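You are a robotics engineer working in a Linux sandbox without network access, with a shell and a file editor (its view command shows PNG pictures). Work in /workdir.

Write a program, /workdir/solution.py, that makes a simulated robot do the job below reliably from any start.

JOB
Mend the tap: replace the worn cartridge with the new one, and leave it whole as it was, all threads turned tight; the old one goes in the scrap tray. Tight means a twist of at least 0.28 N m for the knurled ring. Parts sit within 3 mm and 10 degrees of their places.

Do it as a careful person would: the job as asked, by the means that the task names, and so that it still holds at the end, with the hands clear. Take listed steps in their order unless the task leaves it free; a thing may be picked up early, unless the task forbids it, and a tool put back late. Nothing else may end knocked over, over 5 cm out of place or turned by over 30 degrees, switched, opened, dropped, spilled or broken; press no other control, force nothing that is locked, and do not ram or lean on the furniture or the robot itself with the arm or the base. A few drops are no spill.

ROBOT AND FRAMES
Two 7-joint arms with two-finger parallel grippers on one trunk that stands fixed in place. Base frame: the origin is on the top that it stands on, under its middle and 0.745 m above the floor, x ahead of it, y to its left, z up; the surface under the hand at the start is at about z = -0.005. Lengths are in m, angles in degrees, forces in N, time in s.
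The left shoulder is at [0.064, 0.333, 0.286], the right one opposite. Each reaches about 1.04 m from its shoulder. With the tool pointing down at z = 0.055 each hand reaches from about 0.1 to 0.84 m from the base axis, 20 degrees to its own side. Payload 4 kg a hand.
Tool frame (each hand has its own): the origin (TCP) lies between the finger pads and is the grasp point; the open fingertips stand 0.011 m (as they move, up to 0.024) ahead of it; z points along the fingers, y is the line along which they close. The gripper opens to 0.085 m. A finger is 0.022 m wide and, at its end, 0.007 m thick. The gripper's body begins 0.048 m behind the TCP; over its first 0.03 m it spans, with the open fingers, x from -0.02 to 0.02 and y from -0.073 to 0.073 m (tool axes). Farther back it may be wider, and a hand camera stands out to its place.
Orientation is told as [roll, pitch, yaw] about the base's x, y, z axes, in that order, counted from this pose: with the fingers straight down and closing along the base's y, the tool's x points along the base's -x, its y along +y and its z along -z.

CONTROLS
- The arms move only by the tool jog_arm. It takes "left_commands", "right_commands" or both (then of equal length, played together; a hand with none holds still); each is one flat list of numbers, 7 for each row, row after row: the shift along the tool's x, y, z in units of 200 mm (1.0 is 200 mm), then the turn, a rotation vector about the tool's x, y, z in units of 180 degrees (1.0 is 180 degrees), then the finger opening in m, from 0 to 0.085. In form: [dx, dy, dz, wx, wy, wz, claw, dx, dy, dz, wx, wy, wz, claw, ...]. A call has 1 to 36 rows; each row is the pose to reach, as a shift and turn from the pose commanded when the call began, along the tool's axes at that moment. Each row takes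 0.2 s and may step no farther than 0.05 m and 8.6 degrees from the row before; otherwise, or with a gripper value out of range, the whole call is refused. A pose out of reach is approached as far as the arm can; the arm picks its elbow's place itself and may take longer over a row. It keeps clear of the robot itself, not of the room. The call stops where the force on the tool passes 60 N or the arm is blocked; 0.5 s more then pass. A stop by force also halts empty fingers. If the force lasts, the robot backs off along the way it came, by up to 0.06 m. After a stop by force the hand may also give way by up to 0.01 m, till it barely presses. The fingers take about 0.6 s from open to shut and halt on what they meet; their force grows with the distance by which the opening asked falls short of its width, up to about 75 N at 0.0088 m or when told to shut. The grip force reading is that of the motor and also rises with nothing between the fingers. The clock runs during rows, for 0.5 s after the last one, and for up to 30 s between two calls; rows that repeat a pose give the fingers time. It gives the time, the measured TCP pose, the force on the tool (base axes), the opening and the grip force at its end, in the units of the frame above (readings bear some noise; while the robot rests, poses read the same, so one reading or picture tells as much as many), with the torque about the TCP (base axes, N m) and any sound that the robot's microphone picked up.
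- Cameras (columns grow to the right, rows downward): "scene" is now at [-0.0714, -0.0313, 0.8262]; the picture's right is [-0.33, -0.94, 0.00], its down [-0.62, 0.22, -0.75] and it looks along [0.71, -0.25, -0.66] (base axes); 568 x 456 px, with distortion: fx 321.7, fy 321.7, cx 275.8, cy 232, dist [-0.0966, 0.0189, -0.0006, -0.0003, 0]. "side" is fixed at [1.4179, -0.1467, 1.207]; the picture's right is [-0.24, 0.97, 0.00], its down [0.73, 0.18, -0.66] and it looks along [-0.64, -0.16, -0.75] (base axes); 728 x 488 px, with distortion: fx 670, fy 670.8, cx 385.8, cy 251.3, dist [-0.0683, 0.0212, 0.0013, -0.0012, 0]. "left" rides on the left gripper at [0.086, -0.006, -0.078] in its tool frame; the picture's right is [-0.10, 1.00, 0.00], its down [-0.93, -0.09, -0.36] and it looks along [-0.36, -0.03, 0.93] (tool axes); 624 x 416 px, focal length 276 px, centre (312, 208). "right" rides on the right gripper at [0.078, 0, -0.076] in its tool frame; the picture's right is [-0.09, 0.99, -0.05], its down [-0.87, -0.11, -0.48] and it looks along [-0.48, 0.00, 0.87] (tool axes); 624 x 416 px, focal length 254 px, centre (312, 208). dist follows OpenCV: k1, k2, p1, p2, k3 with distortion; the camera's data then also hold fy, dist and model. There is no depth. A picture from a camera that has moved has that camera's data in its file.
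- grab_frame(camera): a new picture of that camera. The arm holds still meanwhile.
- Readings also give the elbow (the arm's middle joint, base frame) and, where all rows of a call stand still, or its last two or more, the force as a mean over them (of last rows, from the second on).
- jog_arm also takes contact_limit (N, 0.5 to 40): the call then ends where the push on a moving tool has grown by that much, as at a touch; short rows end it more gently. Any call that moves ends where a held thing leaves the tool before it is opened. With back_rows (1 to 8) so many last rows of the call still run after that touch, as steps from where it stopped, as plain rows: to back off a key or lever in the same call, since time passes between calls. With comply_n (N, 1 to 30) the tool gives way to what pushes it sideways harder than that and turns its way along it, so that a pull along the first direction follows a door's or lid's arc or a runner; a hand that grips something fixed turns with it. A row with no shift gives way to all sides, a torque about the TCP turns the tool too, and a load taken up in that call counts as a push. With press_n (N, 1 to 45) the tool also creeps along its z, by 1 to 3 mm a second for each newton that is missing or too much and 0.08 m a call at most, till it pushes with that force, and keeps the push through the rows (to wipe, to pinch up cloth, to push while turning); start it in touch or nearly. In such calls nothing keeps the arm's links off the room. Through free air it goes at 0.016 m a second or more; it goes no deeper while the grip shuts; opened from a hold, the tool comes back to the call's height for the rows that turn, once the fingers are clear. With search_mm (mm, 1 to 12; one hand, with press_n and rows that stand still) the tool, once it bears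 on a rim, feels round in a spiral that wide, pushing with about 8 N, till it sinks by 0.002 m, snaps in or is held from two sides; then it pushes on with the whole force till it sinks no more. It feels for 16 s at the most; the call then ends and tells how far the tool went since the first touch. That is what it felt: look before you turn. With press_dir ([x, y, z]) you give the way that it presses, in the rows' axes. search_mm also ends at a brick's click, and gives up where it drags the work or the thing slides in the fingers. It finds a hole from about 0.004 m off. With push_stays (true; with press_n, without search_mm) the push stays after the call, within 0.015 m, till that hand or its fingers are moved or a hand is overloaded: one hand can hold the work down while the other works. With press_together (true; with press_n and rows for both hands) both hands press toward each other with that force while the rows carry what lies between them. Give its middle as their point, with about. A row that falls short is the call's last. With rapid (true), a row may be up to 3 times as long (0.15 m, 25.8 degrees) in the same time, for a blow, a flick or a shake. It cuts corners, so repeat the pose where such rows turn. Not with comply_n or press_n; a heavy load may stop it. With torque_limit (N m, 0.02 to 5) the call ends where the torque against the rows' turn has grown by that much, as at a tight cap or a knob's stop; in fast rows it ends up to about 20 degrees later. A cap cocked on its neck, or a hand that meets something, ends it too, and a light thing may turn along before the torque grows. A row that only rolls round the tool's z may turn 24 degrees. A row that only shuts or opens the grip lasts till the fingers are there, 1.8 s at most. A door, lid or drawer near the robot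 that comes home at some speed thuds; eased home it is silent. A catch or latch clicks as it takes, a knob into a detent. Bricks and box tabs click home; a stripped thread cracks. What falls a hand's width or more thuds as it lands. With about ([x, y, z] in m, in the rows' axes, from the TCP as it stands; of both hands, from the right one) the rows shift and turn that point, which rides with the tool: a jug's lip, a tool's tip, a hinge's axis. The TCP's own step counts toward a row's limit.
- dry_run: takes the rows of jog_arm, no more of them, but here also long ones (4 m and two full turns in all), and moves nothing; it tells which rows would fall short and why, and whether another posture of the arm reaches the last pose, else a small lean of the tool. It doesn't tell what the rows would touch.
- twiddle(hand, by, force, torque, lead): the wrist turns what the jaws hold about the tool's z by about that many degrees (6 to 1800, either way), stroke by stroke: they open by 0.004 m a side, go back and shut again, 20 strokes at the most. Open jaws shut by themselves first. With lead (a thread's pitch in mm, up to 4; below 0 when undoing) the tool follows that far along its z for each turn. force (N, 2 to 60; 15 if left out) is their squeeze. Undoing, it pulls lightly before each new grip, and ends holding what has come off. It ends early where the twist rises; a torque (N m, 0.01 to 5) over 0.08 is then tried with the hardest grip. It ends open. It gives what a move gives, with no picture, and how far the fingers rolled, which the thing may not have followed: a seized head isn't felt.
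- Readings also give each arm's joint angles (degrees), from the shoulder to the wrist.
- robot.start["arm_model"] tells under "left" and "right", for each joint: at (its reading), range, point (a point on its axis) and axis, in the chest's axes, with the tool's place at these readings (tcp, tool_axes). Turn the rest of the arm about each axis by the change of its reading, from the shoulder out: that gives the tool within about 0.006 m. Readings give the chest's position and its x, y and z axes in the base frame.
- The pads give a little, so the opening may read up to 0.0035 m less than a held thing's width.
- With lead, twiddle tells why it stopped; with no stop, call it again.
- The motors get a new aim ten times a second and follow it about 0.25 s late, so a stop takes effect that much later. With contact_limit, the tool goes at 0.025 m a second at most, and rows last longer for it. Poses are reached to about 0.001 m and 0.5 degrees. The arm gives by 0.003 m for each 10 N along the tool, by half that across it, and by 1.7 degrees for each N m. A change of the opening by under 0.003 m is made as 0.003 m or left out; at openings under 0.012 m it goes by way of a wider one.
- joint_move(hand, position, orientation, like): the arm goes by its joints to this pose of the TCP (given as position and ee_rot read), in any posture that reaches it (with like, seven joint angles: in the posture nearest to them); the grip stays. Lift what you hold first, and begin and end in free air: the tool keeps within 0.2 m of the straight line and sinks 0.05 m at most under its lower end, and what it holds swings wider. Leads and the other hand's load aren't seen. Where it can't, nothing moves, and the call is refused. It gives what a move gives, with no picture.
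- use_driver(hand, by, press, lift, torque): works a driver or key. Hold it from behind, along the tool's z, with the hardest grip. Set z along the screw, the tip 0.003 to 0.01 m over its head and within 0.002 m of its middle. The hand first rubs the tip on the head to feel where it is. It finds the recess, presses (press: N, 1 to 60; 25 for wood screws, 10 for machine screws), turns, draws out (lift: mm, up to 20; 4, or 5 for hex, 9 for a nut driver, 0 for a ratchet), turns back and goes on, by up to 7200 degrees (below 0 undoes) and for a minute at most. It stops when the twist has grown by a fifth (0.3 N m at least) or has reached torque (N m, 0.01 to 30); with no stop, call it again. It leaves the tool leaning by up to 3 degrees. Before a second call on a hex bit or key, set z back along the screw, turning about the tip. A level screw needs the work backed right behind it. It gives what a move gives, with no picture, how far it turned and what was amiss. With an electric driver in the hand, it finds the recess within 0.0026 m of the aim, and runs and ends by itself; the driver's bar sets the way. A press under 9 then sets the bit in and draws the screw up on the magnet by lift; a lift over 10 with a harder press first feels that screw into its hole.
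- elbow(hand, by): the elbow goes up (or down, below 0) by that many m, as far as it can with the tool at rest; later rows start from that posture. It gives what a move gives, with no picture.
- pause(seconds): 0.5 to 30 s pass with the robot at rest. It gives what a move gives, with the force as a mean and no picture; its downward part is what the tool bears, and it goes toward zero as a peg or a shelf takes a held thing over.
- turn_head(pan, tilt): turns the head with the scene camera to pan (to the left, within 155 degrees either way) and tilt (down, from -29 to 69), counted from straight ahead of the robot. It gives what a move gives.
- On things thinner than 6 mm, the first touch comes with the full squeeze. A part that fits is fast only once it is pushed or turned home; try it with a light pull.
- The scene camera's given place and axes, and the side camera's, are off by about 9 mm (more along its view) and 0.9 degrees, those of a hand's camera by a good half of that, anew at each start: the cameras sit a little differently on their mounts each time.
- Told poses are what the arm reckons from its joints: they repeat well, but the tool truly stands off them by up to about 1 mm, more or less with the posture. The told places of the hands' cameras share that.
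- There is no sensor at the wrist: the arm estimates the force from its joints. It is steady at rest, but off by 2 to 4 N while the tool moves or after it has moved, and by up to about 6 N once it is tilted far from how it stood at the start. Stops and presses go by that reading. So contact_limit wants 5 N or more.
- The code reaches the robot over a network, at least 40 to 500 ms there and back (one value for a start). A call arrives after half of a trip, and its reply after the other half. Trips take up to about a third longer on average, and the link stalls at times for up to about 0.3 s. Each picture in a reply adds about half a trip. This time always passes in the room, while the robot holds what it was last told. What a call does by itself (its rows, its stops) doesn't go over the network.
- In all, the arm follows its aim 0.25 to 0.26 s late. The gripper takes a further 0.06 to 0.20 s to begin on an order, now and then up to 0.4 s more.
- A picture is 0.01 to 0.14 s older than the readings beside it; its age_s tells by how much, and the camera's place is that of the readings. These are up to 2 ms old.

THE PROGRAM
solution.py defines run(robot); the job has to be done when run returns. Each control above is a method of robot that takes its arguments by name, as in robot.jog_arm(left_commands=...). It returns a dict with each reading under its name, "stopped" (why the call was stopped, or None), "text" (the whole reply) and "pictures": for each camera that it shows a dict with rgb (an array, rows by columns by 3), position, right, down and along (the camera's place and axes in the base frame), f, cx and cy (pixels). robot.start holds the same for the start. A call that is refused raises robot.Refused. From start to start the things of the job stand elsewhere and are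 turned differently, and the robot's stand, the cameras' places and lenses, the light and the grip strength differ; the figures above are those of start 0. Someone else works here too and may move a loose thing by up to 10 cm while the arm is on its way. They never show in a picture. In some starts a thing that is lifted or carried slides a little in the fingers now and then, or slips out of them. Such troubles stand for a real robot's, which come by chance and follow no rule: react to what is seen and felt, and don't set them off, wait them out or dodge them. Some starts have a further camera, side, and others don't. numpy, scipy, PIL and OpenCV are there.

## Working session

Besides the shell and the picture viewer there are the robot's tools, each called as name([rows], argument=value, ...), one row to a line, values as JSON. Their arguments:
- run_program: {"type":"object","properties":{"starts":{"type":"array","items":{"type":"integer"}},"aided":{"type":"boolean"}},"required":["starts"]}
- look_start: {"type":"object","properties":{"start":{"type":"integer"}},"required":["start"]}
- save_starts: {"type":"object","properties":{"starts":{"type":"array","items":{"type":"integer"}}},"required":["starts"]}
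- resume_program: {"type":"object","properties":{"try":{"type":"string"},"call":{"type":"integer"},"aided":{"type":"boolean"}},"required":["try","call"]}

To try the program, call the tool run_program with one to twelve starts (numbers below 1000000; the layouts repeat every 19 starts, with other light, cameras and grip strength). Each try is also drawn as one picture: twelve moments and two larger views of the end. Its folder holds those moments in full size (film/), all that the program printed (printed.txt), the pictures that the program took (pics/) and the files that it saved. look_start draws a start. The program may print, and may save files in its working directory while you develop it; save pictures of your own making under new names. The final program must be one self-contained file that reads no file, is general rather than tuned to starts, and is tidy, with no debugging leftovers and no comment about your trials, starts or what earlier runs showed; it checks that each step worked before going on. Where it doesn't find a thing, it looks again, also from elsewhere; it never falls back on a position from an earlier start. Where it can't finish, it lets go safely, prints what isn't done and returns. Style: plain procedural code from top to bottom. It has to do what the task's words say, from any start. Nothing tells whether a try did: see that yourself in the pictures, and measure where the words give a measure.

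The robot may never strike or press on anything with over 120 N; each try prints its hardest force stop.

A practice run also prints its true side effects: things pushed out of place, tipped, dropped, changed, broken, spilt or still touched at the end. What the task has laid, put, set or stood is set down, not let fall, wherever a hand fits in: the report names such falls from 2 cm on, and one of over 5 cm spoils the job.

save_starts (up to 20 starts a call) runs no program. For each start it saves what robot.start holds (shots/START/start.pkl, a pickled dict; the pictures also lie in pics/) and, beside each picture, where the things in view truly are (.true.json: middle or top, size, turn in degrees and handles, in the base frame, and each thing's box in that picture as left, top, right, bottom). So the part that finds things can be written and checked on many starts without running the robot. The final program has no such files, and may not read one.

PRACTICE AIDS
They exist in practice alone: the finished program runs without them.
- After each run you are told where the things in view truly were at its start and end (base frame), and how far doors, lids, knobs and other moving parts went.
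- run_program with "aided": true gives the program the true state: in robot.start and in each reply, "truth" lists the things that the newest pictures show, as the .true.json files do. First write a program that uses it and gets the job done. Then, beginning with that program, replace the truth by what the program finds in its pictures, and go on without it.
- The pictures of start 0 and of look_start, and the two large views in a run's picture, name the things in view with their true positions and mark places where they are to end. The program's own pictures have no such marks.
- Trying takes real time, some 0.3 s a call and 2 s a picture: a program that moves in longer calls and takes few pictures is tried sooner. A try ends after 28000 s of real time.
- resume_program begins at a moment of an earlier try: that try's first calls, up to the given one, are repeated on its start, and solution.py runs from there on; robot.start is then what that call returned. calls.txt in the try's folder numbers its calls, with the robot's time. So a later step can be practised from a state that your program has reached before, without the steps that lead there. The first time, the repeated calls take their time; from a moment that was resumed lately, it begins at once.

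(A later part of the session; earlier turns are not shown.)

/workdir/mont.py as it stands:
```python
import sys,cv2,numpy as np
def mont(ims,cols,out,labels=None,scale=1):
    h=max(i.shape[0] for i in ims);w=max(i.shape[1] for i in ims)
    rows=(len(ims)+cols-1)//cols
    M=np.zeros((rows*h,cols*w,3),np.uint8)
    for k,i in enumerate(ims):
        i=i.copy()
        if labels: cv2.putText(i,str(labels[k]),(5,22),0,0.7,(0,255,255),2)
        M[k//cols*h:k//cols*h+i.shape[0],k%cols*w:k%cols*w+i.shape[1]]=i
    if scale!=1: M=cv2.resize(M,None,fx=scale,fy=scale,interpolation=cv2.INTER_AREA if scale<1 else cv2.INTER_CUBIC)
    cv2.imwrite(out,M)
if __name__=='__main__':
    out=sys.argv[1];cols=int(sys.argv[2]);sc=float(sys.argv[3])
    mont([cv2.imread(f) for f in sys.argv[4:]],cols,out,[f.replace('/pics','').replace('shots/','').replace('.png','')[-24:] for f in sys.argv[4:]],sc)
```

```bash
cd /workdir && cat src/debug.py && cat build.sh && cat tmp/two.py && cat tmp/res.py && cat gl.py && sed -n 1,75p src/motion.py && cat src/seeing0.py src/seeing1.py
```

```text
# ---- development only
import time, pickle, json, sys
_T0=time.time(); _D={'n':0,'pics':0}
class _Spy:
    def __init__(s,robot,limit=1600,secs=5400):
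        s._r=robot; s.start=robot.start; s.Refused=robot.Refused; s._limit=limit; s._secs=secs; s._log=open('log.txt','w'); s.truth=robot.start.get('truth'); s.last=robot.start; s.heard=[]
    def __getattr__(s,name):
        f=getattr(s._r,name)
        def g(**kw):
            if _D['n']-_D.get('n0',0)>s._limit or time.time()-_T0>s._secs: raise SystemExit('budget')
            r=f(**kw)
            if name!='dry_run': _D['n']+=1
            if r.get('heard'): s.heard.append(str(r['heard']))
            fr=sys._getframe(1); names=[]
            while fr and len(names)<6:
                if fr.f_code.co_name not in('ask','jog','stand','shift','try_step','_w','<module>','run','_run_code','_run_module_as_main','<listcomp>'): names.append(fr.f_code.co_name)
                fr=fr.f_back
            who='<'.join(names[:3])
            if name=='grab_frame':
                cam=kw['camera']; pic=dict(r['pictures'][cam]); pic['truth']=r.get('truth'); pic['read']={k:v for k,v in s.last.items() if k not in('pictures','text','truth')}; pic['cam']=cam; pic['who']=who; J=_D.get('job'); pic['state']=J and {k:getattr(J,k,None) for k in('tap','fix','loose','felt_offset')}
                pickle.dump(pic,open('p%03d.pkl'%_D['n'],'wb')); line='%d pic %s %s'%(_D['n'],cam,who)
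            elif name=='dry_run': line='dry '+r['text'][:200]
            else:
                s.last=r
                h=kw.get('hand') or ('left' if 'left_commands' in kw else 'right')
                ex={k:v for k,v in r.items() if not k.startswith(('left_','right_','chest','head','stopped')) and 'joints allow' not in k and k not in('pictures','text','truth','clock','arm_model')}
                line=' '.join(map(str,[_D['n'],who,'t',r['clock'],[round(1000*x,1) for x in r[h+'_position']],r[h+'_ee_rot'],'F',r[h+'_contact_force'],'T',r[h+'_torque'],'w',round(1000*r[h+'_gripper_width'],1),(r['stopped'] or '')[:60]+('(M)' if 'now the measured one' in r['text'] else ''),ex or ''])).replace(', ',' ')
                line+=' |q '+' '.join('%.0f'%x for x in r[h+'_joint angles'])
                if r.get('truth'): line+=' |'+' '.join('%s:%s/%.0f/%s'%(t['name'].split()[1 if t['name'].startswith('tap') else 0][:4],','.join('%.0f'%(1000*x) for x in t['centre']),t['yaw'],t['tilt']) for t in r['truth'] if 'centre' in t and 'leaf' not in t['name'] and 'board' not in t['name'])
            s._log.write(line+'\n'); s._log.flush()
            return r
        return g

def _log(*a):
    _D['spy']._log.write('## '+' '.join(map(str,a)).replace('\n',' ')+'\n'); _D['spy']._log.flush()
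def _wrap(name,show):
    f=globals()[name]
    def _w(*a,**k):
        r=f(*a,**k); _log(name,show(a,r)); return r
    globals()[name]=_w
np.set_printoptions(precision=4,suppress=True,linewidth=200)
_wrap('spot',lambda a,r:(a[2],r)); _wrap('find_round',lambda a,r:(a[1],r)); _wrap('find_lever',lambda a,r:r); _wrap('calibrate',lambda a,r:r); _wrap('track_slab',lambda a,r:r); _wrap('search_slab',lambda a,r:r)
_wrap('sound',lambda a,r:'off %.1f'%(1000*(r-a[2]))); _wrap('free_place',lambda a,r:(a[1],r)); _wrap('grip_yaws',lambda a,r:(a[1],r)); _wrap('feel_column',lambda a,r:a[0].felt_offset)
_wrap('still_there',lambda a,r:(a[1],r)); _wrap('likely_places',lambda a,r:np.round(r,3).tolist()); _wrap('examine',lambda a,r:(a[1],round(r[0],2),r[1],r[2][:,2],r[2][:,0]))
_wrap('pick_up',lambda a,r:'w%.3f d%s phi%.0f'%(a[1].width,a[1].depth,slant(a[1].frame)))
_wrap('find_leaflet',lambda a,r:r.mean(0))
_wrap('has_entered',lambda a,r:(round(1000*(position(a[0])[2]-a[1][2]),1),bool(r)))
_try=try_step
def try_step(job,title,*a):
    _D['job']=job; _log('STAGE',title,_D['n'],' '.join(_D['spy'].heard)); _D['spy'].heard.clear()
    st={k:v for k,v in vars(job).items() if k not in('arm','helper')}; st['hand']=job.arm.hand; st['n']=_D['n']; st['opening']=job.arm.opening; st['model']={h.hand:h.model for h in(job.arm,job.helper)}
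    pickle.dump(st,open('state%d.pkl'%[s[0] for s in STEPS].index(title),'wb'))
    return _try(job,title,*a)
_print=print
def print(*a): _print(*a,'[%d]'%_D['n']); _log('PRINT',*a)
_run=run
def run(robot):
    import traceback
    _D['spy']=robot=_Spy(robot)
    try:
        if '_RESUME' in globals():
            st=pickle.loads(_RESUME[1]); _D['n']=_D['n0']=st.pop('n'); robot.start=dict(robot.start,arm_model=st.pop('model')); job=SimpleNamespace(**st)
            job.arm=make_arm(robot,st['hand']); job.helper=make_arm(robot,'left' if st['hand']=='right' else 'right'); job.arm.opening=st['opening']
            for step in STEPS[_RESUME[0]:_RESUME[2]]:
                if not try_step(job,*step): print('gave up'); break
        else: _run(robot)
    except (Exception,SystemExit): print('CRASH',traceback.format_exc()[-700:])
    _log('END',' '.join(robot.heard),'real %.0f'%(time.time()-_T0))
#!/bin/bash
# build.sh [final] | build.sh dev [extra.py]
cd /workdir; cat src/motion.py src/seeing0.py src/seeing1.py src/seeing2.py src/seeing3.py src/seeing4.py src/job.py > final.py
if [ "$1" = final ]; then cp final.py solution.py; else cat final.py src/debug.py $2 > solution.py; fi
python3 -c "import solution" && wc -l final.py; awk 'length>120{print FILENAME": "FNR" too long"}' final.py

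STEPS[2:]=[("stop",lambda job:rise(job))]

import lzma,base64
_RESUME=(6,lzma.decompress(base64.b85decode(b'{Wp48S^xk9=GL@E0stWa761SMbT8$j;kdx>{#^h-0S<WhemLUo@M9*+vYKN}X~+M?=Q1MMsbN=&hXB+!k3W2k33srjkMY6X7_1S*73Y<fzVQ3l=&cIJd?sh^VooMd!;YcW;EKzRt7Hu(%A$%W8`YQB&QoOj|ATi8gneFr`?RS_&QE*OhX|2E3V>FKi(+pN#8N(Z9*wM(imfZI741C$i{Yp&yYN;>RSS}OTJT9<9pXPcVfwR27r>OyGf~_~M89u>?H1T4R1BoZri1+FeL7vUXyfukU7HzAb%t-D7yh|uz6`9dF=d0I5zd(_7LHb*M&Lv}-6fS%Yyi?R$u?!E22tiC=4-4@uy4x%UBrl0VCwt-2wYYi%;u9)Lm0ah&_LNrBWg2<?;p&$&3d>L;*-CKA>!scq(gY-Srt}<YTMe+JwwdFJPvwsuXl5iq?5q}%LO|3`YQOKIDo_%hm}&V_E5}>+!ew=YyR&HMDT1faa21N%|{SxrpNvOYHuei!6vX(#ghs#!?14eh)M1O$emzqE@B@GPycr>{XYPBrFI`J8R;ZB|7B{A!xDoA#{3K-W?E%qFW4k5#m;bbl}N|n#+=rEX~SK0D&VSc=mj-Mt{k=RV923Bxw!cnk>L7ummw)InmsenI*b>EF0LrCiW5BLq#q`F_}FZKw2e&(0cl#OtNH|~F2{zD$FWNRdsT{u4{<x0QeIywudL*iur8?QD)0Z9z%s$kxRI%9G*+|W$lwGiTh#K-rJdCo%cF{Ju$AeKSFZ{#T5Cz}*GWtR>wy88f~lAxBJuv)MO;@BD^TnyX6)9zkOZvWtE?Pf@<^hw@EnVyBv5v|#F?4Qm~_xgXS&D|Xhct<fep(T6WSw=jK11ey0CMqIRw@AMviyy&MeAYRF=DX=%@egwm{^UGTDJ!L9Rc#*IktB?}2Oa8R>aAV`qRcK>L4*nw7tJSQ8e)%=ERe0(!S$v<^z)rG>h()?c~P_f|*ACAZmrdX9|n@M`LBHgPYsZLu)~+UKWfU;LOrQy=#q9+fLX3xy)Dt64?KEj9S|$W~ESDxrX`tMP);aFE9gw}Bx|$u((jY~J_n5N$;5Yq^h@be?JLTl1d;C0dG9hLufS{J;=dhWEh&+uN(SZPDS8Qb&6EWZY;bhmZn?y&hg-EdPLCu4>?I-B+c@GY8eb-}B>N6l|8B03;*a{1@$X4A2MfI&|?K%5|6JneUDmi8OvA?AKWCVO{A+-tX7k1Dk$(DXjXyc&FYgUeh<2vh(&k1Bm!&UhSKT=1|$Vyp-+GVod{IJ;LwL3Ce>fZ`pp2k`YWfcHUD1Wy);Yp%*%Ad@|T^%(6f9@lmNu1U}eaCoKofwy0UgS{bO~7yCgAv({^HjNFh_?)U4F5IA|=WsTsf9#Ves$L!snayEwB<gkEw@)}YTZ~+iEm2wRBu1cLrB3B~T{fvi6(HW9&2ud|P;{Wn~qxrI884jLaE4W=bID-4dbsJH}PcPzx2(>E^H(?y*12$EzLx*Z#k8LjFq^zIvR7;c0f==bSxtXd~m9S&jKdKC1Ce%ZX!9@`FCMHO&)@@S79x~?3io8X2{YG*Ewgq@Z|7B%e=_Jo?KNrURDILti=63w`hYR2_Pw=bSgY!JB%t+MAGW+y{$5^pd#G4V^Q$=pCQ`vmi?!?}{o6Hf>2;ZPr+hxhLph8QC`DoV<%fz?v+$`CGlu<E#ppukaMUsbkSz!#ms80U0DbC1UN@QAOqf0-o+;)y*V@U#<oFyKnM_pIOpyKczO1*<teTSs=*^+IEBc!dMblVb<!B;zL{?9HJe$m@0t!9mB`BtWuqzODZ5l|&90!|mjeLs8CSyI<C?j9LnD(E5dy0C1tZyYjA;E7wiJWty89$X3PPWO4Zp^1`P$MbI-c7Ua%LWa<pk{mbqzts<LBiAElmW2(lf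)|a4g=~td6ICsJVHN9Y=lVx%fiST@$^&OXu6iJIRVn6ZC7)_jPp^U9XE{Kw<!YQ8oXsW@^v{(?zN-mWj+*QLam2TR*+ClX^6k^Kn6ylFXZF{oK#E88+0=V)`n(z6z87H>G!JbWPj{owwOXvHYTH~QtFQYATHyM|dc4=!Eq~^S1l6-M8jlfGbj77(O(vC%{JEiS2;V@kntCuIfMUfVftr2EccjC(mN;IXHJTTtV8!_#Sre21^}oI=Cqz_7@{)~lG$JrC0QozAuA}|MDX6$i95nsALCHai4p(rhpcq~!s|(6}I2XZbjc24J1C1yOi;0bg*}>`qhgLMN3!M5~>IqjlF%q3h>O9>!5N9s3@iM;xV50nN6&pF4|F$Y2jhF{mc6~|8Av@dYXU;xYhx2Tox+2EdIxmWD2Kt^9tSuAws<qH4hv~TRwdO;9J;*R=|H3czD33XWva_U!300zLVKLvJS;a4k>oQ!IlfclQF<ci{jhP2)-D}@mlL5)H`<tq!r!oR?>_(UY89+8ZHoF9iM6mk14Tkj?qdu6>%SSLY6|crOhjI7>hS8PZZwUa*9!37)x|9N>SJKpZ`8R5J=UUQhev~XYVQ`tIUKAT;z?r?y+%LoW*}lKN)15WKn}!!fr66>$Rv`<%LYGrKp(p0Wc$`gx)&TU74Zi&3puI_~0B40uoMdrb5jj?8y&^5WPv@MikKK5CV35OVe+Q+c94_-v6qFjTD*gy<tAy>Wn1Gy5h2KY>x@x_=b(syd5PTW3d6^$NZu*Y~&$<KFiFrwiM@u4Z6uXLSa$hfuOFHF%hdKSG@`p*+B^SYBLF;r_TUs%NR?4s&`u-b{P`TG;X-Up%KU<*G!dHe*d)Z#7ju`Wfbl0oYXu-552^W-ZC~uA``yS%bdZS;0Nc&|o2}tmVvREsSi6k|=WN4|P;MsbW3pbL_nSJPv9H%L!O=)b}2JzY;bzzcKM|h2zr0MnDvCQHpJleG+*zWZF6j3Iw<@Bs?83;OsrFSV{wlo5oUZuo@NP8#(SEY?6ukpjHDU(^#)Ghu}lasaU-;MER!C(LDg~0^t-KwVu4#+alyL~NDTfyCh#F*H_SYfXrvoL~$70GQ-?YgABkxB5@(SI_jA`7#4bk58COWQs&>J+}#^RgxbH@{1vy8Xe4f=&^TGYeDuXZQb}1vsvy%%UyTLXR~7`P!))DpRja(LW0TiM@#>$g25>NMM@njFw~*SnyZ>;j|@U#T;^*!1LnMI5*7nFFPTB#qI05^2i_okHw=@aN!<4ca2{(3~Fk>nT|RDkIB(q#Xzg8Zc?JF-;yv<*}NY6IRW2<b>G8anXUAB4O#pO1iA5#uM>1UtG=bRY0adnME8<^hmN1-z|6bq-eLCNQ~V4c4ri9mN}(-Xh3LPqr*91Q#|z8SOeS<}4*h5b$NwA@TFxR2h@Q_dm)1ou)4d)>jw~Wnl?8PjZ?}7^*>4+^*39{vitQryUHlxzBskQqsOdswjc*Hs>m_)Fvo~@Y^nYmRa5m39K#VPtVSoTnc=*H3DKYv;kM-bfLun-B`hQo~!n4c5C*^BM9ncTs^QD$Jdt(X+&^Slf!_M8{80cId(cG!1=Dil8bbE0h&Mmtn2(u#dgMDWUK8Ok?Mr*p=R_};$Omys7o@4tNXOd}&sE;~{0YEhU1^I3KVe=G885cm0FwMq`Z@y^*?l}<Tb<a}#vFB0xg%y?cjIlcB*uT8b5HSZ;Gh?oPOa|GfoJT62jL|+GoEW2?m&4DAednid<n7hlYomGFC{u_`g7;3)cUgszt$N>K{Hejzpk4kkiqG~qpk#`2YIC0R$((CN>jpcd8{GI{SV;fRi`#s4R1sCD_sJQrDpEVZkD%u>hQC@nfq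;$ae7|tv9eFV|sGWE2jPa%d5Iv-tn8FXDSG5czfJ*X3`37LPu&){BL6yCZt&D*mfG(%8%1a!yvUB}vxF?P5TVqLpoDyOuTUKl$Hr_nTeJ5QK^K>vXyy1|7Fqz|hR2cvQBa$jYNp^%MaBZ<LAb>_Ou?fxJwY#gup@FuL8#RCGtxJwAMd&(!XVHM;(~wb7omS($?*WE<0r9(L>>E_P8+e=ahs9)UNOZh12n>2_dyNv}0;F=yZOAptXo}bS%q*Z4_5`FuB~%j`0t*3YQx*=hbJO?GNqkueTL1VwT=TjO4-U7IMLkDmCscTUMa#i#H?Zzw`4IJ(7kz9ES>Fx!%b;N@(k)W8yxh8%@AnQk1EjsKJTh%%BXnQ2x<1ia!ZPWldS$@|lC%>!Y(8cfnNqE866qkv3WJ_Nf6T-_VRp1wKpe`d$H5m4=v@D-%_I2tDWYt#m@rE(Q4tUM<xM6zsy=b^p>&>{^AN%Z`Zt3t&unG)He&D!;6@O^Dtxp_wpIlvE4Gj%xxWgFV?|zPA#9TVw^^>9Bazm$2r~Z)K@RQTc3LDOnaC~YWt{?+$lWMR6WI-IeB^b$Jn5XOHo4PZ4z>_sBI%o->$V&1QpF42(?seuZP(VbjHR!Gme-4(2<Y~8qpq0K(>IrQ$gK>95aX-w6F<*HhzCPyZv4>(lSEK;7KlDKpL6O9)?{OA65!AKph2nm6%QgLj?VoyQZwXPaLTX>b)1GIJ<hClJW`ab#^g;Pz>3|<glC36EJd+*@~tTsTc>^Z%#b5zOKI`IKyCbA6FL`X12e|_I4eZWjH@unGFPy_)j+%>b_G6UE16TOjP82J1b}vXmxhyn(fy%0H%9oh?^#F%g-yZ?!giAPnn~_8SIGvsmsZ(>^w+XR?o0Ci#-$wwMpji%wz-i|Ox0O<iLy`G8N3ZTS=QmQacl_waD&K<d`EB_DY%My-Pq4xIrLvh!N1ucs}xH~zvckNAV)9?Gx*?E12lJhxY!J{p?GxabaBa#t1PcgZClIHPtbIBn_&9sQ<g=rHvF$r?8>)W%es&NzY!2S$FSy8GuWhoxUX^h&unPo#Zyo-eN^A&$(&`7*hSXP)AZAq4Azl6X*$-@r%+t@nDkxR(}Qz}83@g@n^Z)O4&}z%#wsV?VHP&32yWY@K5>!kQ@Fe%gx(}@>#706Xn%oHwVcwa1($r5zb`w5L6K8w{R69*`5jl`ee~5Ec|IoBIz%Co{YibJq`WYYj^m)$;e&04XDl<f#QKbAkgfUTI&X;4dMgIkc?%!lH?pdhLa#V(dsKwj^Cj=0zY0h4%p=V_h_4u1U41c)uH|Ayp;=t>)?tlv*AbOCnk^}*CqZXggMpPUo=!V7#1Dw150h5Dg4TO+uUS>yT3+Rz1(~&7aJz7T*a-aFw^&w#!pCROswn|Gg38L@8VzWuezIvr&L^q)emV7Fnoy?>_&EZ8E}zzd@Q2GqXtz;~5`xo|phNjGX)219|A~W#Uh6izw5$vmKC0&0tZ(*e%N8A)hiUnnRGnn|=*+0SsBL@U>{Me!2CA*1H_0e8W)IeN`Y=CDgpY$~<)jVa;*E?cz~#^uc3U^$Q%^XC_Y4jh0nRd*^ceSj9_BI-)!R8+B3Al`4CMe;4p}Wi#7#`_Y4X_W--^Wyru7dFB#LF~a}AxK?-hmgz2S}rLlPjgg`_*WdKC~aKCZT%Do83)hn)K4pMKpNRM=9bd`&1QWz``kU%i1ZnD)cETBUeUYAm!GH415M17hhstQ2~V*SK;7dfT|u%LtOERr5T-Z+p)zHB-k_`oo`du>A{YOvPxYU4%HNA10K_sajF6gezwd{(UEHr2Y2j9L>%6vchb$tUZD64PHi2a96{z^&n7sEXC>}!3$L6{oqb^67h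)`o+tA#G-23{X{=fJk1Hu51hsRF=Np`B<kqwOzH^ESPPWA;m4~e0`%sGUFIwQ*30Q>TsTnloZom<?5SvgY^{gRisXJjy`2bza%BR@sn<A0ydk4G8vI&l|X`lz{ea!?H`!n3*l23QsUPgyG*bdl^Zm6!N+7wz4pFpCeguU16QKk9EF3B~&VgP24{f<<Nm3@=uBhlQI7MBf^u+ePuTjJy&uz4mfI&o7ad63YD{%R}Txp&Dp6Aj7D|M%wcZpYS#vxg?U*3xqv2k04s=DQ_Xrf6~WuW5k>lPvS}3#!bH0uj)aD<A@tgP<6~<OTBGpcrpYD#{9t-2UuAry~>%m8HqlVN}15SjNE@VF7yH`pRCbUKASLS?G;U<HKxDH(K=wjYcASN4$BbnC(p@y4eE0AZavZM{7a50ap;ok2*1@xB+0*#YiQ!QVPX+%W*Ch2u*0N;Wu}JVRTTLwQ<6Xs;(zADDXJ|X|v_oj`uAC2pxBy1A!xIblh3Kgl>fw@C%A0ATAK2qaw6T7qS<Du|;~ta}X-KEG`sVRXO0dAsA1Ut?u<+_YA_jYKcpzQ8{cY=YF!jKMs~{ZE(wlz9mFkUIn7j?;dj0bS{@5_b2b6&|>fY6RJKJ)9dl}U#(xB2)x_5{?dQh=ht`)hK*@j1+PEnq&Qi#jd)-#sV*aGfcxlijwl`sQ#!gf)rR^iEqgAxu?i#PWdQced<N8|bqi~ipE&NaJrH13gVzn>H_2Y0EOe@Gwb$Q(8}VU&6F$-_$SD5xaV-3-D+2k!*h{rW%OXNvsuJ&jmQWyfi}uKXEt;R(HzLz;SUc%Fgl$yH=WV&{K_>Q>#HxIJm&-rAi|M|6tsFG`Cby6qE8ecJn4e~8P4G!BEpl3^DpgJ@g1TQ!AOHsxC>(&qB^afA2;|zfF(}^PX8O>lf*A?+EUfo@+m`PUKdqNocVwHPIYjVt`tE!7PscjIy_J&3<Oe|eL$Vm|`X6as4iEY#yn0Wt%mq~$(hA|Yw0SXvV*VatMT0FKpak9dzD4!8v`Q&WL3L8D?pEv^8c}onUj*Azb^xCYbn*cPFV)Os+!y|j6g@Dj7%DHr$z+RB-~xvr!#TAwFK+e8sA{!vL9o47fTz2^0QcNV4L_46R1+J6Q_=ZmToEEwR-MkTyRTcMHTI~S{u*~!jPqT^F<!o{bV=(q-=LR}1e+w%F-<JM0kjtbpbUp2Y_)&EgixXz6DRY4CTLYp>N2$Kq<L#VpO&i~Apu8Bn1F~#;uCV9@0xH#?paOJ<CK)9U30lZtT{0A<bk43fPv(ClH2lE?n%qex=7#M#)Zza4;s|g%md*n)a`XZO#Oxlb$6_C%zjcott_tnFlY${n;yzbOgJhcK2AMPfV>qOTT4rzGePvEJCf7GV_t8yD`qonn?Qf$?iPpX_y<p4Z2BLukl)I#l*^Kd{A}Pqgi5D91a}n&MF_@Rk=>-3jePGc*Bcg>-{T6ap0OP?#>|)IaZ|bI$95+Qp&EenQihh;qJsonS*H^GC$}zCcK!m2UVFSJP=pTx+=z#*;_$?225>}F*fdTctLy5{_^<eQdUPbxgchLh+itP}!V$bbj;y?$E?DvTE@@quigQn!mV4s~eSOvHv4-bE0X@Ztua*LD7GliA56}?E&i^>7h>XB?H$&d!GW8aYwsrcdt=l2jYDNFxY7lB<l7KVn982Le4@2r8kYF-Nk<n#-tzs0JV*KWR9i%~1QIK>@fZA02iDD@$Z4I5fQOLW)a$B6!IQKswQzt@)7U{C5L)#SvMs&)9MVSirz^x|EEE4OYh$7rgdmGC**ZjMV%l9?ccyNO35g|Cmk_qahWulM$LyY8WkeM%lnWqYq&4*9Nwi&b{jJ!m4x&Ye!m?A-<(L8wnG1pUSi-JhmQB!<9&pbM7kFLVmVyy*WQRH3mpA5Lxjd@r_6JTq*72gGuTAaxUPw3qzYs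;a4%MRM}^v{;9nA0RrqK7r_+nhN~Iz9+t3?VjF+$#;W$qxra6*I$0r!pLvn)BtKdo02(=M+VMPZXM-jH7Y+TbR5Cnr@F*c%L~m=S2eUfs#B+AB86F&~5!Qkrkb*RgT32S`n#_MlbMLnK5`C2}iQ#6Xq$u8YfvJF{??GPj$m0mpibR^ks{Mqd(>U3C&o&Z^HT?w0mZ<`O6I=S54q<G{An4_;V?`oDzgdulUF#iiQThKzNh|(zqAcYb^<b3{~M|F=8s<YOixT!5|uN;$;ux&5Ml6T-%Ie%XAGXtEk5u*;H$c?9`W<ywx#p0#<(C42-0(Lo$I+@|tTAf&8GsToIvMX|2FqKEldFajn@awK%OpZSW_J?fbS)rvOdO^b}fr?rG@lNClNn5Z+R2QSA1o++P~mt%#6#7g|GP@Y2=kdrVBmlvKR{do0<x<$ag-*r?yey60Sx^D4Ay`Aa4a?ViGU$`3M<4rB8(@-XcU>i%v^clf6~r762yHl!)&Hr`6eT9Cft0*R#bsEHL!(^aR&)`Yz^r$K|e$9lFsg>A25;FKJshPP;|h6ra<;ve!eIedSKoEYmTC$^Wl@voLP!;Cg3iWC|p;FDHJRg{o&kd@$eiI93k2#|o2!=ml*Ke)(=B)x--HcPkvA|`|LsE>>YuwVBBg&nS{ST;$(NrtxI+_F<<`%`2)stlZcz7&~wu+5jcX7$E5R!6gwXJ6KGIXFa^5(RT*;?$EUm-)+YldB$=A+rfzL$m$6A7Jii{Ys{e#p&+xxxqWC_Gq^2g>(*`>G{OfIgN7ieA5NZ=i-KUc#(v_JhK_;;i@S%$v+G_8v(YVd@(-B{{3XJo)zVDJP&^6KRv*Y{R?@A6S~w^%XlYh3X3XZn|a8~psPm7n7}{^y0IsEe(dd#lw*}oJBi6hm*eTU?dCGt0+i!PiLf;5k%ZKE7n3xZn=!`12Wqi$TN0wfPwKoz(0hgtO#hNHz0l)8&1UGGT3b#m@k8wQT1sP$(WBfq9_L`u|8ae%Q|{I9XS}^TGA>-R6lcT6wMjlQwVFM+OOCtF-4t%&GSWAA4!<i*mqLga21OdkqMU{g%9hTZ5>Q~6hOH5-T?CvOv={_Ln?}~W=!p9ZJ1Q3jXUwvCklX~ErZ-p^Xy6rmMIkQA99xl!v`4aq!nEzBHRt^$6KQO$2Jm1znArlP($?rI*w$}Yacg4gJ)GwXahc!H^W=qx;i1<FPt-at-yF6pl?9<2YUgY=Iqdv`=XmkI3xjW18g5>8o>7iJh{+f1f}K|UpE4~>?ccMnas*75z>Cj4|1pJ=7TD7Krjs*cQB-S1X%AohE!29vEg+>4UgFR~3n4>zci))7gE6joc9C%5UC6Uo#Et1PtR9(}CzwIzsR!;sBOu;e(y4kt;+<P!`|U=Jl6V<-6YSrF|2R=Fd{67?9@uLC^?QdN2fSxVr4Rl?mn5;s&eK3Lp!GNX>+nfEd6TThU$dR!M4TwQ*ciaYOkH*f2oE@5vW$^*x2LPBzNH36)C0+++t;gXD)-b<9u7V%{Vg<w5lsmqpnFfvt;{WNOS_A`4nK!YmnC42t&=^DNQpslGO|jKo30>;@_LIE$Ij8;MbFVD2SYYcNAiZ7U)<jR`w^f2<KUxd+Ue+UU&rzDIvh`%S|y{3*m1y#89T=2NoD)OmC>az^tMd);wMS}-mHIVB%#M%pi~9v<Ym_4t5u#hYwqnodjE?>c2RBf<Q*%I49b*{ezvhg!z&&?3BkN%O$amidRx>Zm-;0%y!P)e$>$^sRaPS_4}Y4UpA0%OYwvJes)<Lomj1ycSFG`-vUB!(<pp*RdyB$1$TsLeD3Z%<r3%eP9tG?3QRL?COs-+gux$=`+uKDqp*1AYZJ91irC%Nuc?e>rbaTK0p*Vn4^2IYE3M2xl7}o`Cjjot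;{?9%e>d<epLAI6>d-y9#zyO=x+reLsz~!L2>>1Krm`u@b{C6H`Y%;nfUhmp8fq%p_ipiLwl}*^Fjf^z)b9I6Ai6~Exn}9x|U`UXo>v+$XEMci@ArYf$J;ddRzcHsLGNrT4H%tBHAyPFDfdbl?_U>evdgAP8O;d`qhPbmm3`+Ec;{#KIxh+kPky~cXkHZO< truncated 609719 characters >-iQ{uW_hd>vQmG9*{>+tta22D~T^+9|e6wBj<zI|&Bp7*5A$y-}teQMCdMmv}n%1b^+*2Z=H(t3BGIPvoXR{TevDg9X?k`>z0*sEd{f6XA7ZIJTg(VsK3SW%ZI$~FA5;TI&pJgmee_xsVcIbbD1Sb2h)Jm$|a8<cgg<>h{y25H@Lc+96sUDu4Uz?rWSfN|8d-FiBqMmZLLAfypktQD*h0k2I1C}Iq-qQx9IJ=11NXt%%nkanb;b^E5LMLBmzNe+rQ^i^3<@;5MUyFm)8m*%vMGsE>QU5R7iT8%m$RhBSv+m=t`JV}DhSOD(w;U`rDNj=g>BtgSh^k>L0!|rslfKXkb;*;i*v*B4DB{3vUPm)-<U+wh>d7T`F@ZNHNdv(8n?id%LEwe(YZ#5&wY(%m+dNp}`X0JEOCo$&jc?JLVgRW@km*jQ4C-S&0sv|na&|GRV_46Pb6zcxlfFQ|dB@0_Qr)Mt`Wr{G-0ON0x_lKj~%YeIO!|A>Ti!;2`9W-5l3tIQ!t5polZf5~Rm`HjG%=557-K-IWtg~(ChI24pCUq-9O9Rg)F;Z9SZ_+Jftg@mA9)Mp5QQe8A)tfvC1suL0>^IO3zs_}oz$@%cP%!eO@O^+ED)B_YFisQVZ7}eVoJIo@A>iF%Jk$~pXDO7T!;0u7y_SyMxq;f&<$SLLyVb_QaGTYZ=Vby}^qd_4c~Ofc&X^DS_QRoE$G%asFJ{l}^v`Xf;Sg;as1KN!A&$MPg6!4;c+Wi7hamR9r@TS;ED<e==@ki?^=ULe;#q&ZNj_yY&9bWn=<CZONmd4X5PW-7tPc~XEeUaym0F#)Eu6A0Dk!P+P?pOit2|jUWQ6n>NRy(vd1o^Y%t`4<v-dnkG4&c^gp?1L8#daAwJ~>vW;a^A$}<Mf*a6iA6ZqcXARc;d*!anxcc7Rn<aAfWS##iHA0spOZ`H|~fPmn#&=!0nC!95`ZBkhNh_{l?$A!A}8G0MvcTWCVgBX9)1ORL%cVQq4-+d}j52nRX%~(1{`GXgPUj4Hnc76fp$Ss|+pHFO&3dpBbw@S9TZaD7pp>YVsk}jcDan3|Aa5KFSVP9i&=U`D>ujyjpQexaCeJf6)2=*fHle=0HZs8r{-|y9WvhDg5vT~4Mk!11w-h*Y0Wao8w0DL^R&pj6VM?VsVtp$?j16ozf(0$}S-M%$f^<Fe~t2_pd#Z_g{uM9f34lo(M)~#1R?nt&zANlz^|9_e@+`I*kS~xj4V6$CmZe~qy7R!%|lXrBCxQaR!df754p5=;eAU%lgZ(c`OdqSvNK5oWM`APsNl-uGh%geId+80tQZF<a--;fAzRqi{c92Im=f*z!9^2x2yF+M8g6XA*(<U70IU`>IX5WxImt;VbY$DBX~qFca1x~{$$c9>Yi^5dou`MB1kJ~|S;Q*mH%c@|EXQ+{U04g6-8bb+xM`XN-F;q#j_5U^w+0Aw9?@UCLlMJoK8ogPgqpvnoG?`q#@#?{liqi!KB{x&^afpDL<l4ATOyJuBaY5G%8wYaKNxCknOp<^d`z%4+3#NT=S)>!&Dbs#op>XY06UE*|KQGdd6(vd&*NQ4&9B)so+B5K6O@K_+Dr|`iL1e%8GoG@P8<fSE-z$_ubo@l&Oz7L$zR!!!jcY|k?TUF+{S!0kDgbzncV)daV%lvtX_)2*0vG6QO0etaFkffn#MQt`XW-<+<Zr|lLog48n#B11a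)RkeQriXR(EMgElgI1ZKChCA*cRWT{MOz5k9@-NXz++o;p#?1{(iZ_G9zB6DX%8FCV|#HVTqA};&!16<yG7n|iLBv}zUR;hu$K2~hYOsL^au0WR+OM+A`Rh%$jG#FV?|XMPqMrV#>&{#&laIX88~$V-?{;kGeCZz7W>xj^TuT8ICj}&sghQ`%$J8<cZV1l^JWcx2T%-MNAvJlDKz_YV4k=r5MJ()^mOrGMB%c6;pz-VN+@gw#BrPEj?>IS<|YtVmQ^i!L(tr+(|xb#F-N;=%JU0d0!q=$j0&3?Py&ew7?PVq-E3#=^2f^iv7UjAJC2I`Mam9VQI<r{`q667{u=%9ejaEscl{NB1F9Cj5+Th?vr4i{xz}g7fN^^$(fpH4Ef|eXqLHh>n8aY0zW@o)W&BJ<4eR8DQi@V1!CV2-#2OewoY9;sl0_^pzYx4&n9ku28h3K}s3NjJM<WHy1+R7WY$s_^_+l17yO+LoUUj&%7<Lw|KAc$@2s+2~S-rhA-dLH+$esI@5)JW3wcr6-;|IQ*DuAVIUx@90Q#Uz!1LuRNH33u?D)KywgIp$N+F1d7NODBlUYa2QZA9O3Pef$Xj0YB=4$?#>$h5db;ghFj1HdDnb46jXWd6BJ8z8;@y{Zw_gTSZe-iVi>*#X*phCd2BaL*Nm9kqDO#!Rjocv9$uRrT#z;U+4`=rFRx02)&?>qFjbHDGfDa27SAv2Pb+&)%S`!#m<28#C@~IoNQd%c0<^!?Z(J)Zen=MH)l%Q^E!JOTdF45$^jcP`MknCU2A&-4;9W5jAd|YTmge*gc1*Hfj7w0&3}qLqUm<c)W{WyBQ1HP@ZCPjvp^Z-QiIpNiJAoA=L3E|JeTpqCILSF|~4^7|WlT?dtxdeQRsi7Cm@L7=bbkY`h6O(+@wI-6>6^JbQmysx#$^57HT)*yRW85=Y&P!*?y*AZZ?x)`+!~`>sue4pa**9-c&iwH+r{$}zTlgAjN|=GqUvp#md}b%vZlnhbk%$tcsSForK8$E(2^0vSVu?}Y^DH|{hE8tDfozYtG6J~HRTG>0MY(Snh002O&{b6~}0CyFnSQ()>Oo-SH7Ln9)V`zl*4L<0U{LE#U>TFIWr2a*kE(Ws6_JwH8{f=}2}SXI9S$1B8luZ!($9(kn!Hr}B)B1b%4V5#*82hHUAdqH7K$Mt9RXrxr?kHR6Zc~5Vxt|X#(UELIsrcDR$1OxS9@a=$9>jpW>bBU%s*aAOnTie~C9^9?@79BS*;-dki%(R**!m$9n>x|>%1%Qy~pxVa5dXAzYDu@Czq0V|QH3fFB0CKml`=R;04Lp)BIlENZACLMWeo7Zm@$VTISRA2<9lA0lAnBBuy0YDbafyT)#7mpN(dv^f^&eD$h9VT>V~M_L{@q5;z+LaM1Y~)%T$p>t{R7M5l&illh!t!BZ-tVC(;s1Z(|e~%J=`8#%|$(2ANfWMgD*4Y0mXU{^_?5=zlSl)g(~yb=^B_`J8_!Jv;+JNMiq1S3KS6T3uOF4w5;JF(BYEWJo<kGPphwhh!D=sRgYu0d}`i*!r@`h<+2-@NPi0Tz}luVRE$h~w}Uqj7~K_)(?Mg%pMR8pA*7R?PH69mJ;>>;uXhtgo%7)4)+D#M-gPdrQ^la-KX5wBxrgkTofiKYO|;lm%cW5mtTMs%5_44jjEnteRC1Bbx5jCnZ^tn}ky}i8U*jxDt@c48P2=$1%MY+&nH8tQlX&xzfzN$Ky!<<=bGHcrR!mf;3a16(8$uSvrv}==dVr}}XYMQrg3Ru2ER=Z7K>Pb%Mmc);Z=^dlb;tg3$8k@Lo#n=l8?OaHhQ<t)@soy-bMXhTkW+TFD!UnqcnnTRSc8kml!n4CU1s*0sf!7r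;V8U*7ezDF;J+2|K4Q>z`-4LCLCte28%$^=ApdkoJGptO)Gru5&c&hxRbr)QvT%FasExK}JANbs0M$(TLz59b9hC3}$5sQ@vGEh8F1?4|{PtdSxzT5UdB)+tU`TWb4rP=QuQjD9r1(tTdeISnHiI}Ye%&fRu+5=&KV`ieN>(3gh3N21jYMj)nS|%&Gl%i;VuJO<aw=0z?UFsXn<%@Q(rC(%9;+?FV>~BE_H^k;%Uknbt=w?FbL99w)8$Cfq__4O<T3+#hF%ZA>*L3ca%g-zlkAaey!Fy5uI;X<xn2+LDZJ>1I-~5m|4McdLI4j#_C3(Sa2u=b5>ZH{;iU<gv?4CAL|DGaHC}aJr7KOTdwPjsu2Z=gvt*u15KF#>$B?CbMSS6Pcw$m`Zsb3&Q%psYhH<A>i5f$)R9rN`;#ZYFk<w#O5P8#%Vs8qir>dNv(xY~BAde;Yae)}vYrdPQvBxrBCNHHA7iB=KHmuMw(h53PNu>U}EWvg>a2U?dB@9qn`yQeh1nB=r-jN|N`0s#QdnURRY^tk29do`|_`71IqrGjO!z#v9U`^83fZ4!H5>PRk(ew3BW$Mjlc5A4*cXXt}MflR3EhoF>wgKH-4<W%H)52uFx@HPHjgG{87g8mnTV&TM$Qk(jC7cn^vyjse(RRKv8|QdYoL-*BLD36L3#$N<1v3y_B!H{8>38YK`fgC7=K8>--D%HU2<V{8`XU!kL}O9^!eqlLCNgNa)8LdW3|uv<)xza_-7NB1IV4Nk@n7^+%{(}|u~H65(FPBajC3b9^O0-)UW?po&*zQ^bYMqGE;k$Do+Wv4!)3x(f|@HTAF!Q$K+L!>OHkMTQ{=dvNU)4=&kJhrQB2CQ`YqpN=Tcy)lBsq?%A*i#V}qtqlHxQ%7&wrqO1x^q*>AV6BJJ}x*l2}XzO?JV#H6<od`=q5e|+Pu?a7w<`PP<m{6jjo|74`ny=IB4nKWQGUm4}U>M)CD(tiHvf)c=I(;j0i(J*}0jKk%<e?&jGS?<dQQp+Fn?p8G>6-W8<aq&mQMqs8OR%gG)4DcQ~%$9RP(=fFRgYjzecC@B_VwJHqQ`uR9<zjO;ZB7~hu+Z5lh3$Xx&tma+a*=8wdEHEddCg-f44Y%BW=FfQOuyu+tK1;hTFk}NB1oM2qMLwbIWo?255H4zP8x|JXIaU5&bBl84woav_v=&h%=v4@iAZgUn;1-u`~+Pi&!_k@(n)Lr&mSXn5lt;>Y?r%wVTI{6QCN;-!lZkKga^}6UI`x7?eW<L%|Yi%#}BN*j3h<OaYB~{ihpiYP;^)F_C7PZZ$pQ(;&<<q4FM34YQ!NcqZBjixTY<A=4d{D3g#VVOsJb)NMBMIpF)!)o%ii)4aVaKwU+cBG1h7NF-&P5ZicHb(z89QLSRk%3CgSL!rvHHGf`3i?b!`TTh!GF00Er69_gRR1ONa41P0li6c;-%0{{R300dcD')),12)

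_mk=make_arm
def make_arm(robot,hand):
    pl,fr=pose(SimpleNamespace(hand=hand,reply=robot.start))
    robot.start=dict(robot.start,pictures={hand:dict(position=pl+fr@[0.0832989474295094, 0.0055768367472792705, -0.08082155807103715],along=fr@[-0.4055673488490509, 0.04790555971615124, 0.9128290764956136])})
    return _mk(robot,hand)
_wrap('tray_cover',lambda a,r:r)
_wrap('best_grasps',lambda a,r:[(round(m,4),round(g.width,3),g.depth,round(slant(g.frame))) for m,g in r[:8]])
import json,pickle,glob,sys,numpy as np,cv2
from PIL import Image
import final as F
def load(p):
    d=json.load(open(p+'.json')); d['rgb']=np.array(Image.open(p+'.png').convert('RGB')); return d
if __name__=='__main__':
    ims=[]
    for p in ('runs/050_start204/pics/000_scene','runs/050_start204/pics/014_scene'):
        d=load(p); print({k:v for k,v in d.items() if k!='rgb'})
        v=F.make_view(d)
        r=F.search_slab(v,[0.5,0],0.65,0.0,np.arange(-90,90,10)); print('best',r)
        r2=F.search_slab(v,[0.527,-0.117],0.02,0.0,np.arange(-90,90,10)); print('true',r2)
        im=d['rgb'].copy()
        for rr,c in ((r,(255,0,0)),(r2,(0,255,0))):
            t=F.SimpleNamespace(place=rr[1],yaw=rr[2],floor=0.,scale=1.)
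            for q in F.project(v,F.on_tap(t,F.slab_outline()[0][::4])): 
                if 0<=q[0]<im.shape[1] and 0<=q[1]<im.shape[0]: im[int(q[1]),int(q[0])]=c
        ims.append(im)
    Image.fromarray(np.hstack(ims)).save('tmp/gl.png')
"""Mend a mixer tap: take off its lever, dome and ring, swap the cartridge, and put it together again.

Lengths are in m, except for the models of the things, which are in mm and are scaled to what the camera sees.
A thing's own frame has u along the spout (or its handle or rib), v to the left of that, and z up from its foot.
"""
from contextlib import suppress
from functools import cache
from itertools import combinations, product
from operator import itemgetter
from types import SimpleNamespace

import cv2
import numpy as np
from scipy import ndimage
from scipy.optimize import differential_evolution, least_squares
from scipy.spatial import ConvexHull, cKDTree
from scipy.spatial.transform import Rotation

MERIT = itemgetter(0)       # choices are tuples that begin with how good they are
FINGERS_DOWN = np.diag([-1.0, 1.0, -1.0])
DOWN = np.array([0, 0, -1.0])
UPRIGHT = np.zeros(3)
UPPER_ARM, FOREARM, WRIST_TO_TCP = 0.421, 0.314, 0.31
WRIST_REACH = 0.705
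SHUT, WIDE = 0.0, 0.085
PLAY = 0.014                # how much wider than a part the fingers stand to pass it
CLEAR_OF_ROOM = 0.45        # height at which a hand passes over everything on the bench
CLEAR_OF_TAP = 0.225        # height above the mat at which a hand and its load pass over the tap
MEETING = np.array([0.48, 0, CLEAR_OF_ROOM])        # where a part passes from hand to hand
WORK_MIDDLE, WORK_RADIUS = np.array([0.35, 0]), 0.65        # the part of the bench that the hands reach

SLAB_BACK, SLAB_FRONT, SLAB_SIDE, SLAB_TOP = -49.5, 109.5, 99.4, 28.3
MAT = (0.32, 0.65)
LEAFLET = np.array([(-90, -210, 266), (96, -210, 0), (96, 210, 0), (-90, 210, 266)], float)
DOTS = np.array([[8.0, -4.8, 161.8], [8.0, 4.8, 161.8]])
PITCH = 0.0015
THREAD = 5.5                # how far the ring sinks from its seat as it is screwed down
STROKE = 176
TIGHT = 0.5                 # N m; well over the twist asked for, since the reading is coarse

# size: outer diameter; width: between the pads; grip: of the fingertips above the foot; seat: of the foot on the tap;
# travel: how far it is lifted to come free; period: the turn after which the fingers fit it again;
# section: radius and height of the corners of its round body; waists: height and width where it can be held anyhow.
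CARTRIDGE = dict(size=35, height=72, seat=78.5, travel=45, waists=[(15, 35), (44, 24)],
                 section=[(0, 0), (17.3, 0), (17.3, 30), (12, 30), (12, 52), (5.5, 52), (5.5, 72), (0, 72)])
PARTS = {
    "lever": SimpleNamespace(size=41, height=23.5, width=41, grip=3, seat=138, travel=21, period=180,
                             colours=["grey"], waists=[(3, 41), (11, 41)],
                             section=[(0, 0), (20.5, 0), (20.5, 21), (0, 23.5)]),
    "dome": SimpleNamespace(size=48, height=20, width=48, grip=2.5, seat=115, travel=21, period=30,
                            colours=["grey"], waists=[(8, 48)],
                            section=[(21.7, 0), (24, 0), (24, 14), (18.2, 20.3), (13, 20.3), (13, 18), (21.7, 14)]),
    "ring": SimpleNamespace(size=41, height=17.5, width=40, grip=3, seat=115.5, travel=24, period=15,
                            colours=["brass"], waists=[(11, 40)],
                            section=[(12.5, 0), (17.3, 0), (17.3, 5.5), (20.2, 5.5), (20.2, 17.6), (12.5, 17.6)]),
    "worn cartridge": SimpleNamespace(width=24, grip=40, period=15, colours=["grey", "brass"], **CARTRIDGE),
    "new cartridge": SimpleNamespace(width=9, grip=55, period=90, colours=["blue"], **CARTRIDGE),
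}


class Trouble(Exception):
    """A step did not work."""


def altered(record, **changes):
    return SimpleNamespace(**{**vars(record), **changes})


# ---------------------------------------------------------------- geometry

def heading(degrees):
    return np.array([np.cos(np.radians(degrees)), np.sin(np.radians(degrees))])


def bearing(vector):


# ---------------------------------------------------------------- pictures

def make_view(picture, fix=np.zeros(6)):
    """A picture with its camera; fix corrects the camera's told place (mm) and turn, in its own axes."""
    told = np.array([picture["right"], picture["down"], picture["along"]], float).T
    view = SimpleNamespace(rgb=np.array(picture["rgb"], np.float32), told=told,
                           told_place=np.array(picture["position"], float),
                           focal=np.array([picture["f"], picture.get("fy", picture["f"])]),
                           centre=np.array([picture["cx"], picture["cy"]]) - 0.5, dist=picture.get("dist"))
    view.clear = np.ones(view.rgb.shape[:2], np.float32)
    return refit(view, fix)


def refit(view, fix):
    view.place, view.frame = view.told_place + view.told @ fix[:3] / 1000, view.told @ turn(fix[3:])
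    return view


def project(view, points):
    local = (np.asarray(points) - view.place) @ view.frame
    flat = local[..., :2] / np.maximum(local[..., 2:], 1e-4)
    if view.dist is not None:
        square = np.minimum((flat ** 2).sum(-1, keepdims=True), 2.0)
        flat = flat * (1 + view.dist[0] * square + view.dist[1] * square ** 2)
    return np.clip(flat * view.focal + view.centre, -9000, 9000)


def unproject(view, pixels, z):
    """Where the rays through these pixels of a hand's camera meet the level z."""
    flat = (np.asarray(pixels, float) - view.centre) / view.focal
    rays = np.concatenate([flat, np.ones_like(flat[..., :1])], -1) @ view.frame.T
    return view.place + rays * (z - view.place[2]) / rays[..., 2:]


def sample(image, pixels):
    """The image's values at these pixels; 0 outside it."""
    listed = np.asarray(pixels, np.float32).reshape(-1, 2)
    padded = np.pad(listed, ((0, -len(listed) % 512), (0, 0))).reshape(-1, 512, 2)
    values = cv2.remap(image, padded, None, cv2.INTER_LINEAR)
    return values.reshape(-1, *image.shape[2:])[:len(listed)].reshape(*np.shape(pixels)[:-1], *image.shape[2:])


def tints(rgb):
    """Brightness, redness and blueness on a log scale, so that shade and a colour cast only shift them."""
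    r, g, b = np.moveaxis(np.log(rgb + 8), -1, 0)
    return np.stack([g, r - (g + b) / 2, b - g], -1)


def blur(image, sigma):
    return cv2.GaussianBlur(image, (0, 0), sigma)


def clear_of(view, hulls, margin):
    """Which pixels are still clear once these convex groups of points, and a margin round them, are hidden."""
    clear = view.clear.copy()
    for points in hulls:
        outline = cv2.convexHull(np.int32(project(view, points).round()))
        cv2.fillConvexPoly(clear, outline, 0)
        cv2.polylines(clear, [outline], True, 0, 2 * margin + 1)
    return clear


# ---------------------------------------------------------------- finding the tap

def search_slab(view, middle, reach, floor, yaws):
    """The best place for a pale slab on an even, cooler ground: its score, the column's place and the spout's way."""
    cell, best = 0.005, (-np.inf, None, None)
    image = np.dstack([tints(blur(view.rgb, 0.8)), view.clear])
    square = grid([0, 0], reach + 0.12, cell, 0) * 1000
    long, wide = round((SLAB_FRONT - SLAB_BACK) / 2000 / cell), round(SLAB_SIDE / 1000 / cell)
    probes = [(np.array([a * long, b * wide * 0.6]), np.array([a, 0])) for a in (-1, 1) for b in (-1, 1)]
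    probes += [(np.array([a * long * 0.55, b * wide]), np.array([0, b])) for a in (-1, 0, 1) for b in (-1, 1)]
    for yaw in yaws:
        points = placed(square, middle, floor + SLAB_TOP / 1000, yaw, 1.0)
        top = sample(image, project(view, points))
        strips = [cv2.blur(top, (2, 8)), cv2.blur(top, (8, 2))]
        steps, around = [], []
        for point, normal in probes:
            inner, outer, beyond = (np.roll(strips[abs(normal[1])], -np.int32(point + k * normal), (1, 0))
                                    for k in (-1.5, 2, 6))
            seen = (inner[..., 3] > 0.99) & (beyond[..., 3] > 0.99)
            paler, warmer = inner[..., :2].sum(-1) - outer[..., :2].sum(-1), inner[..., 1] - beyond[..., 1]
            steps.append(seen * np.clip(np.minimum(paler / 0.3, np.minimum(warmer, 0.65 - warmer) / 0.15), -1, 1)
                         + 0.1 * seen * np.clip(paler, -1, 1))
            around.append(beyond[..., 1:3])
        uneven = np.abs(around - np.median(around, 0)).sum(-1)
        score = np.mean(steps, 0) - 3 * np.minimum(uneven, 0.15).mean(0)
        score[apart(points, middle) > reach] = -np.inf
        spot = np.unravel_index(score.argmax(), score.shape)
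        if score[spot] > best[0]:
            best = score[spot], points[spot][:2] - (SLAB_FRONT + SLAB_BACK) / 2000 * heading(yaw), yaw
    return best
```

```bash
cd /workdir && P=runs/060_start249/pics && python3 mont.py tmp/m249b.png 3 1.0 $P/014_left.png $P/017_left.png $P/019_left.png
```

```text
(no output)
```

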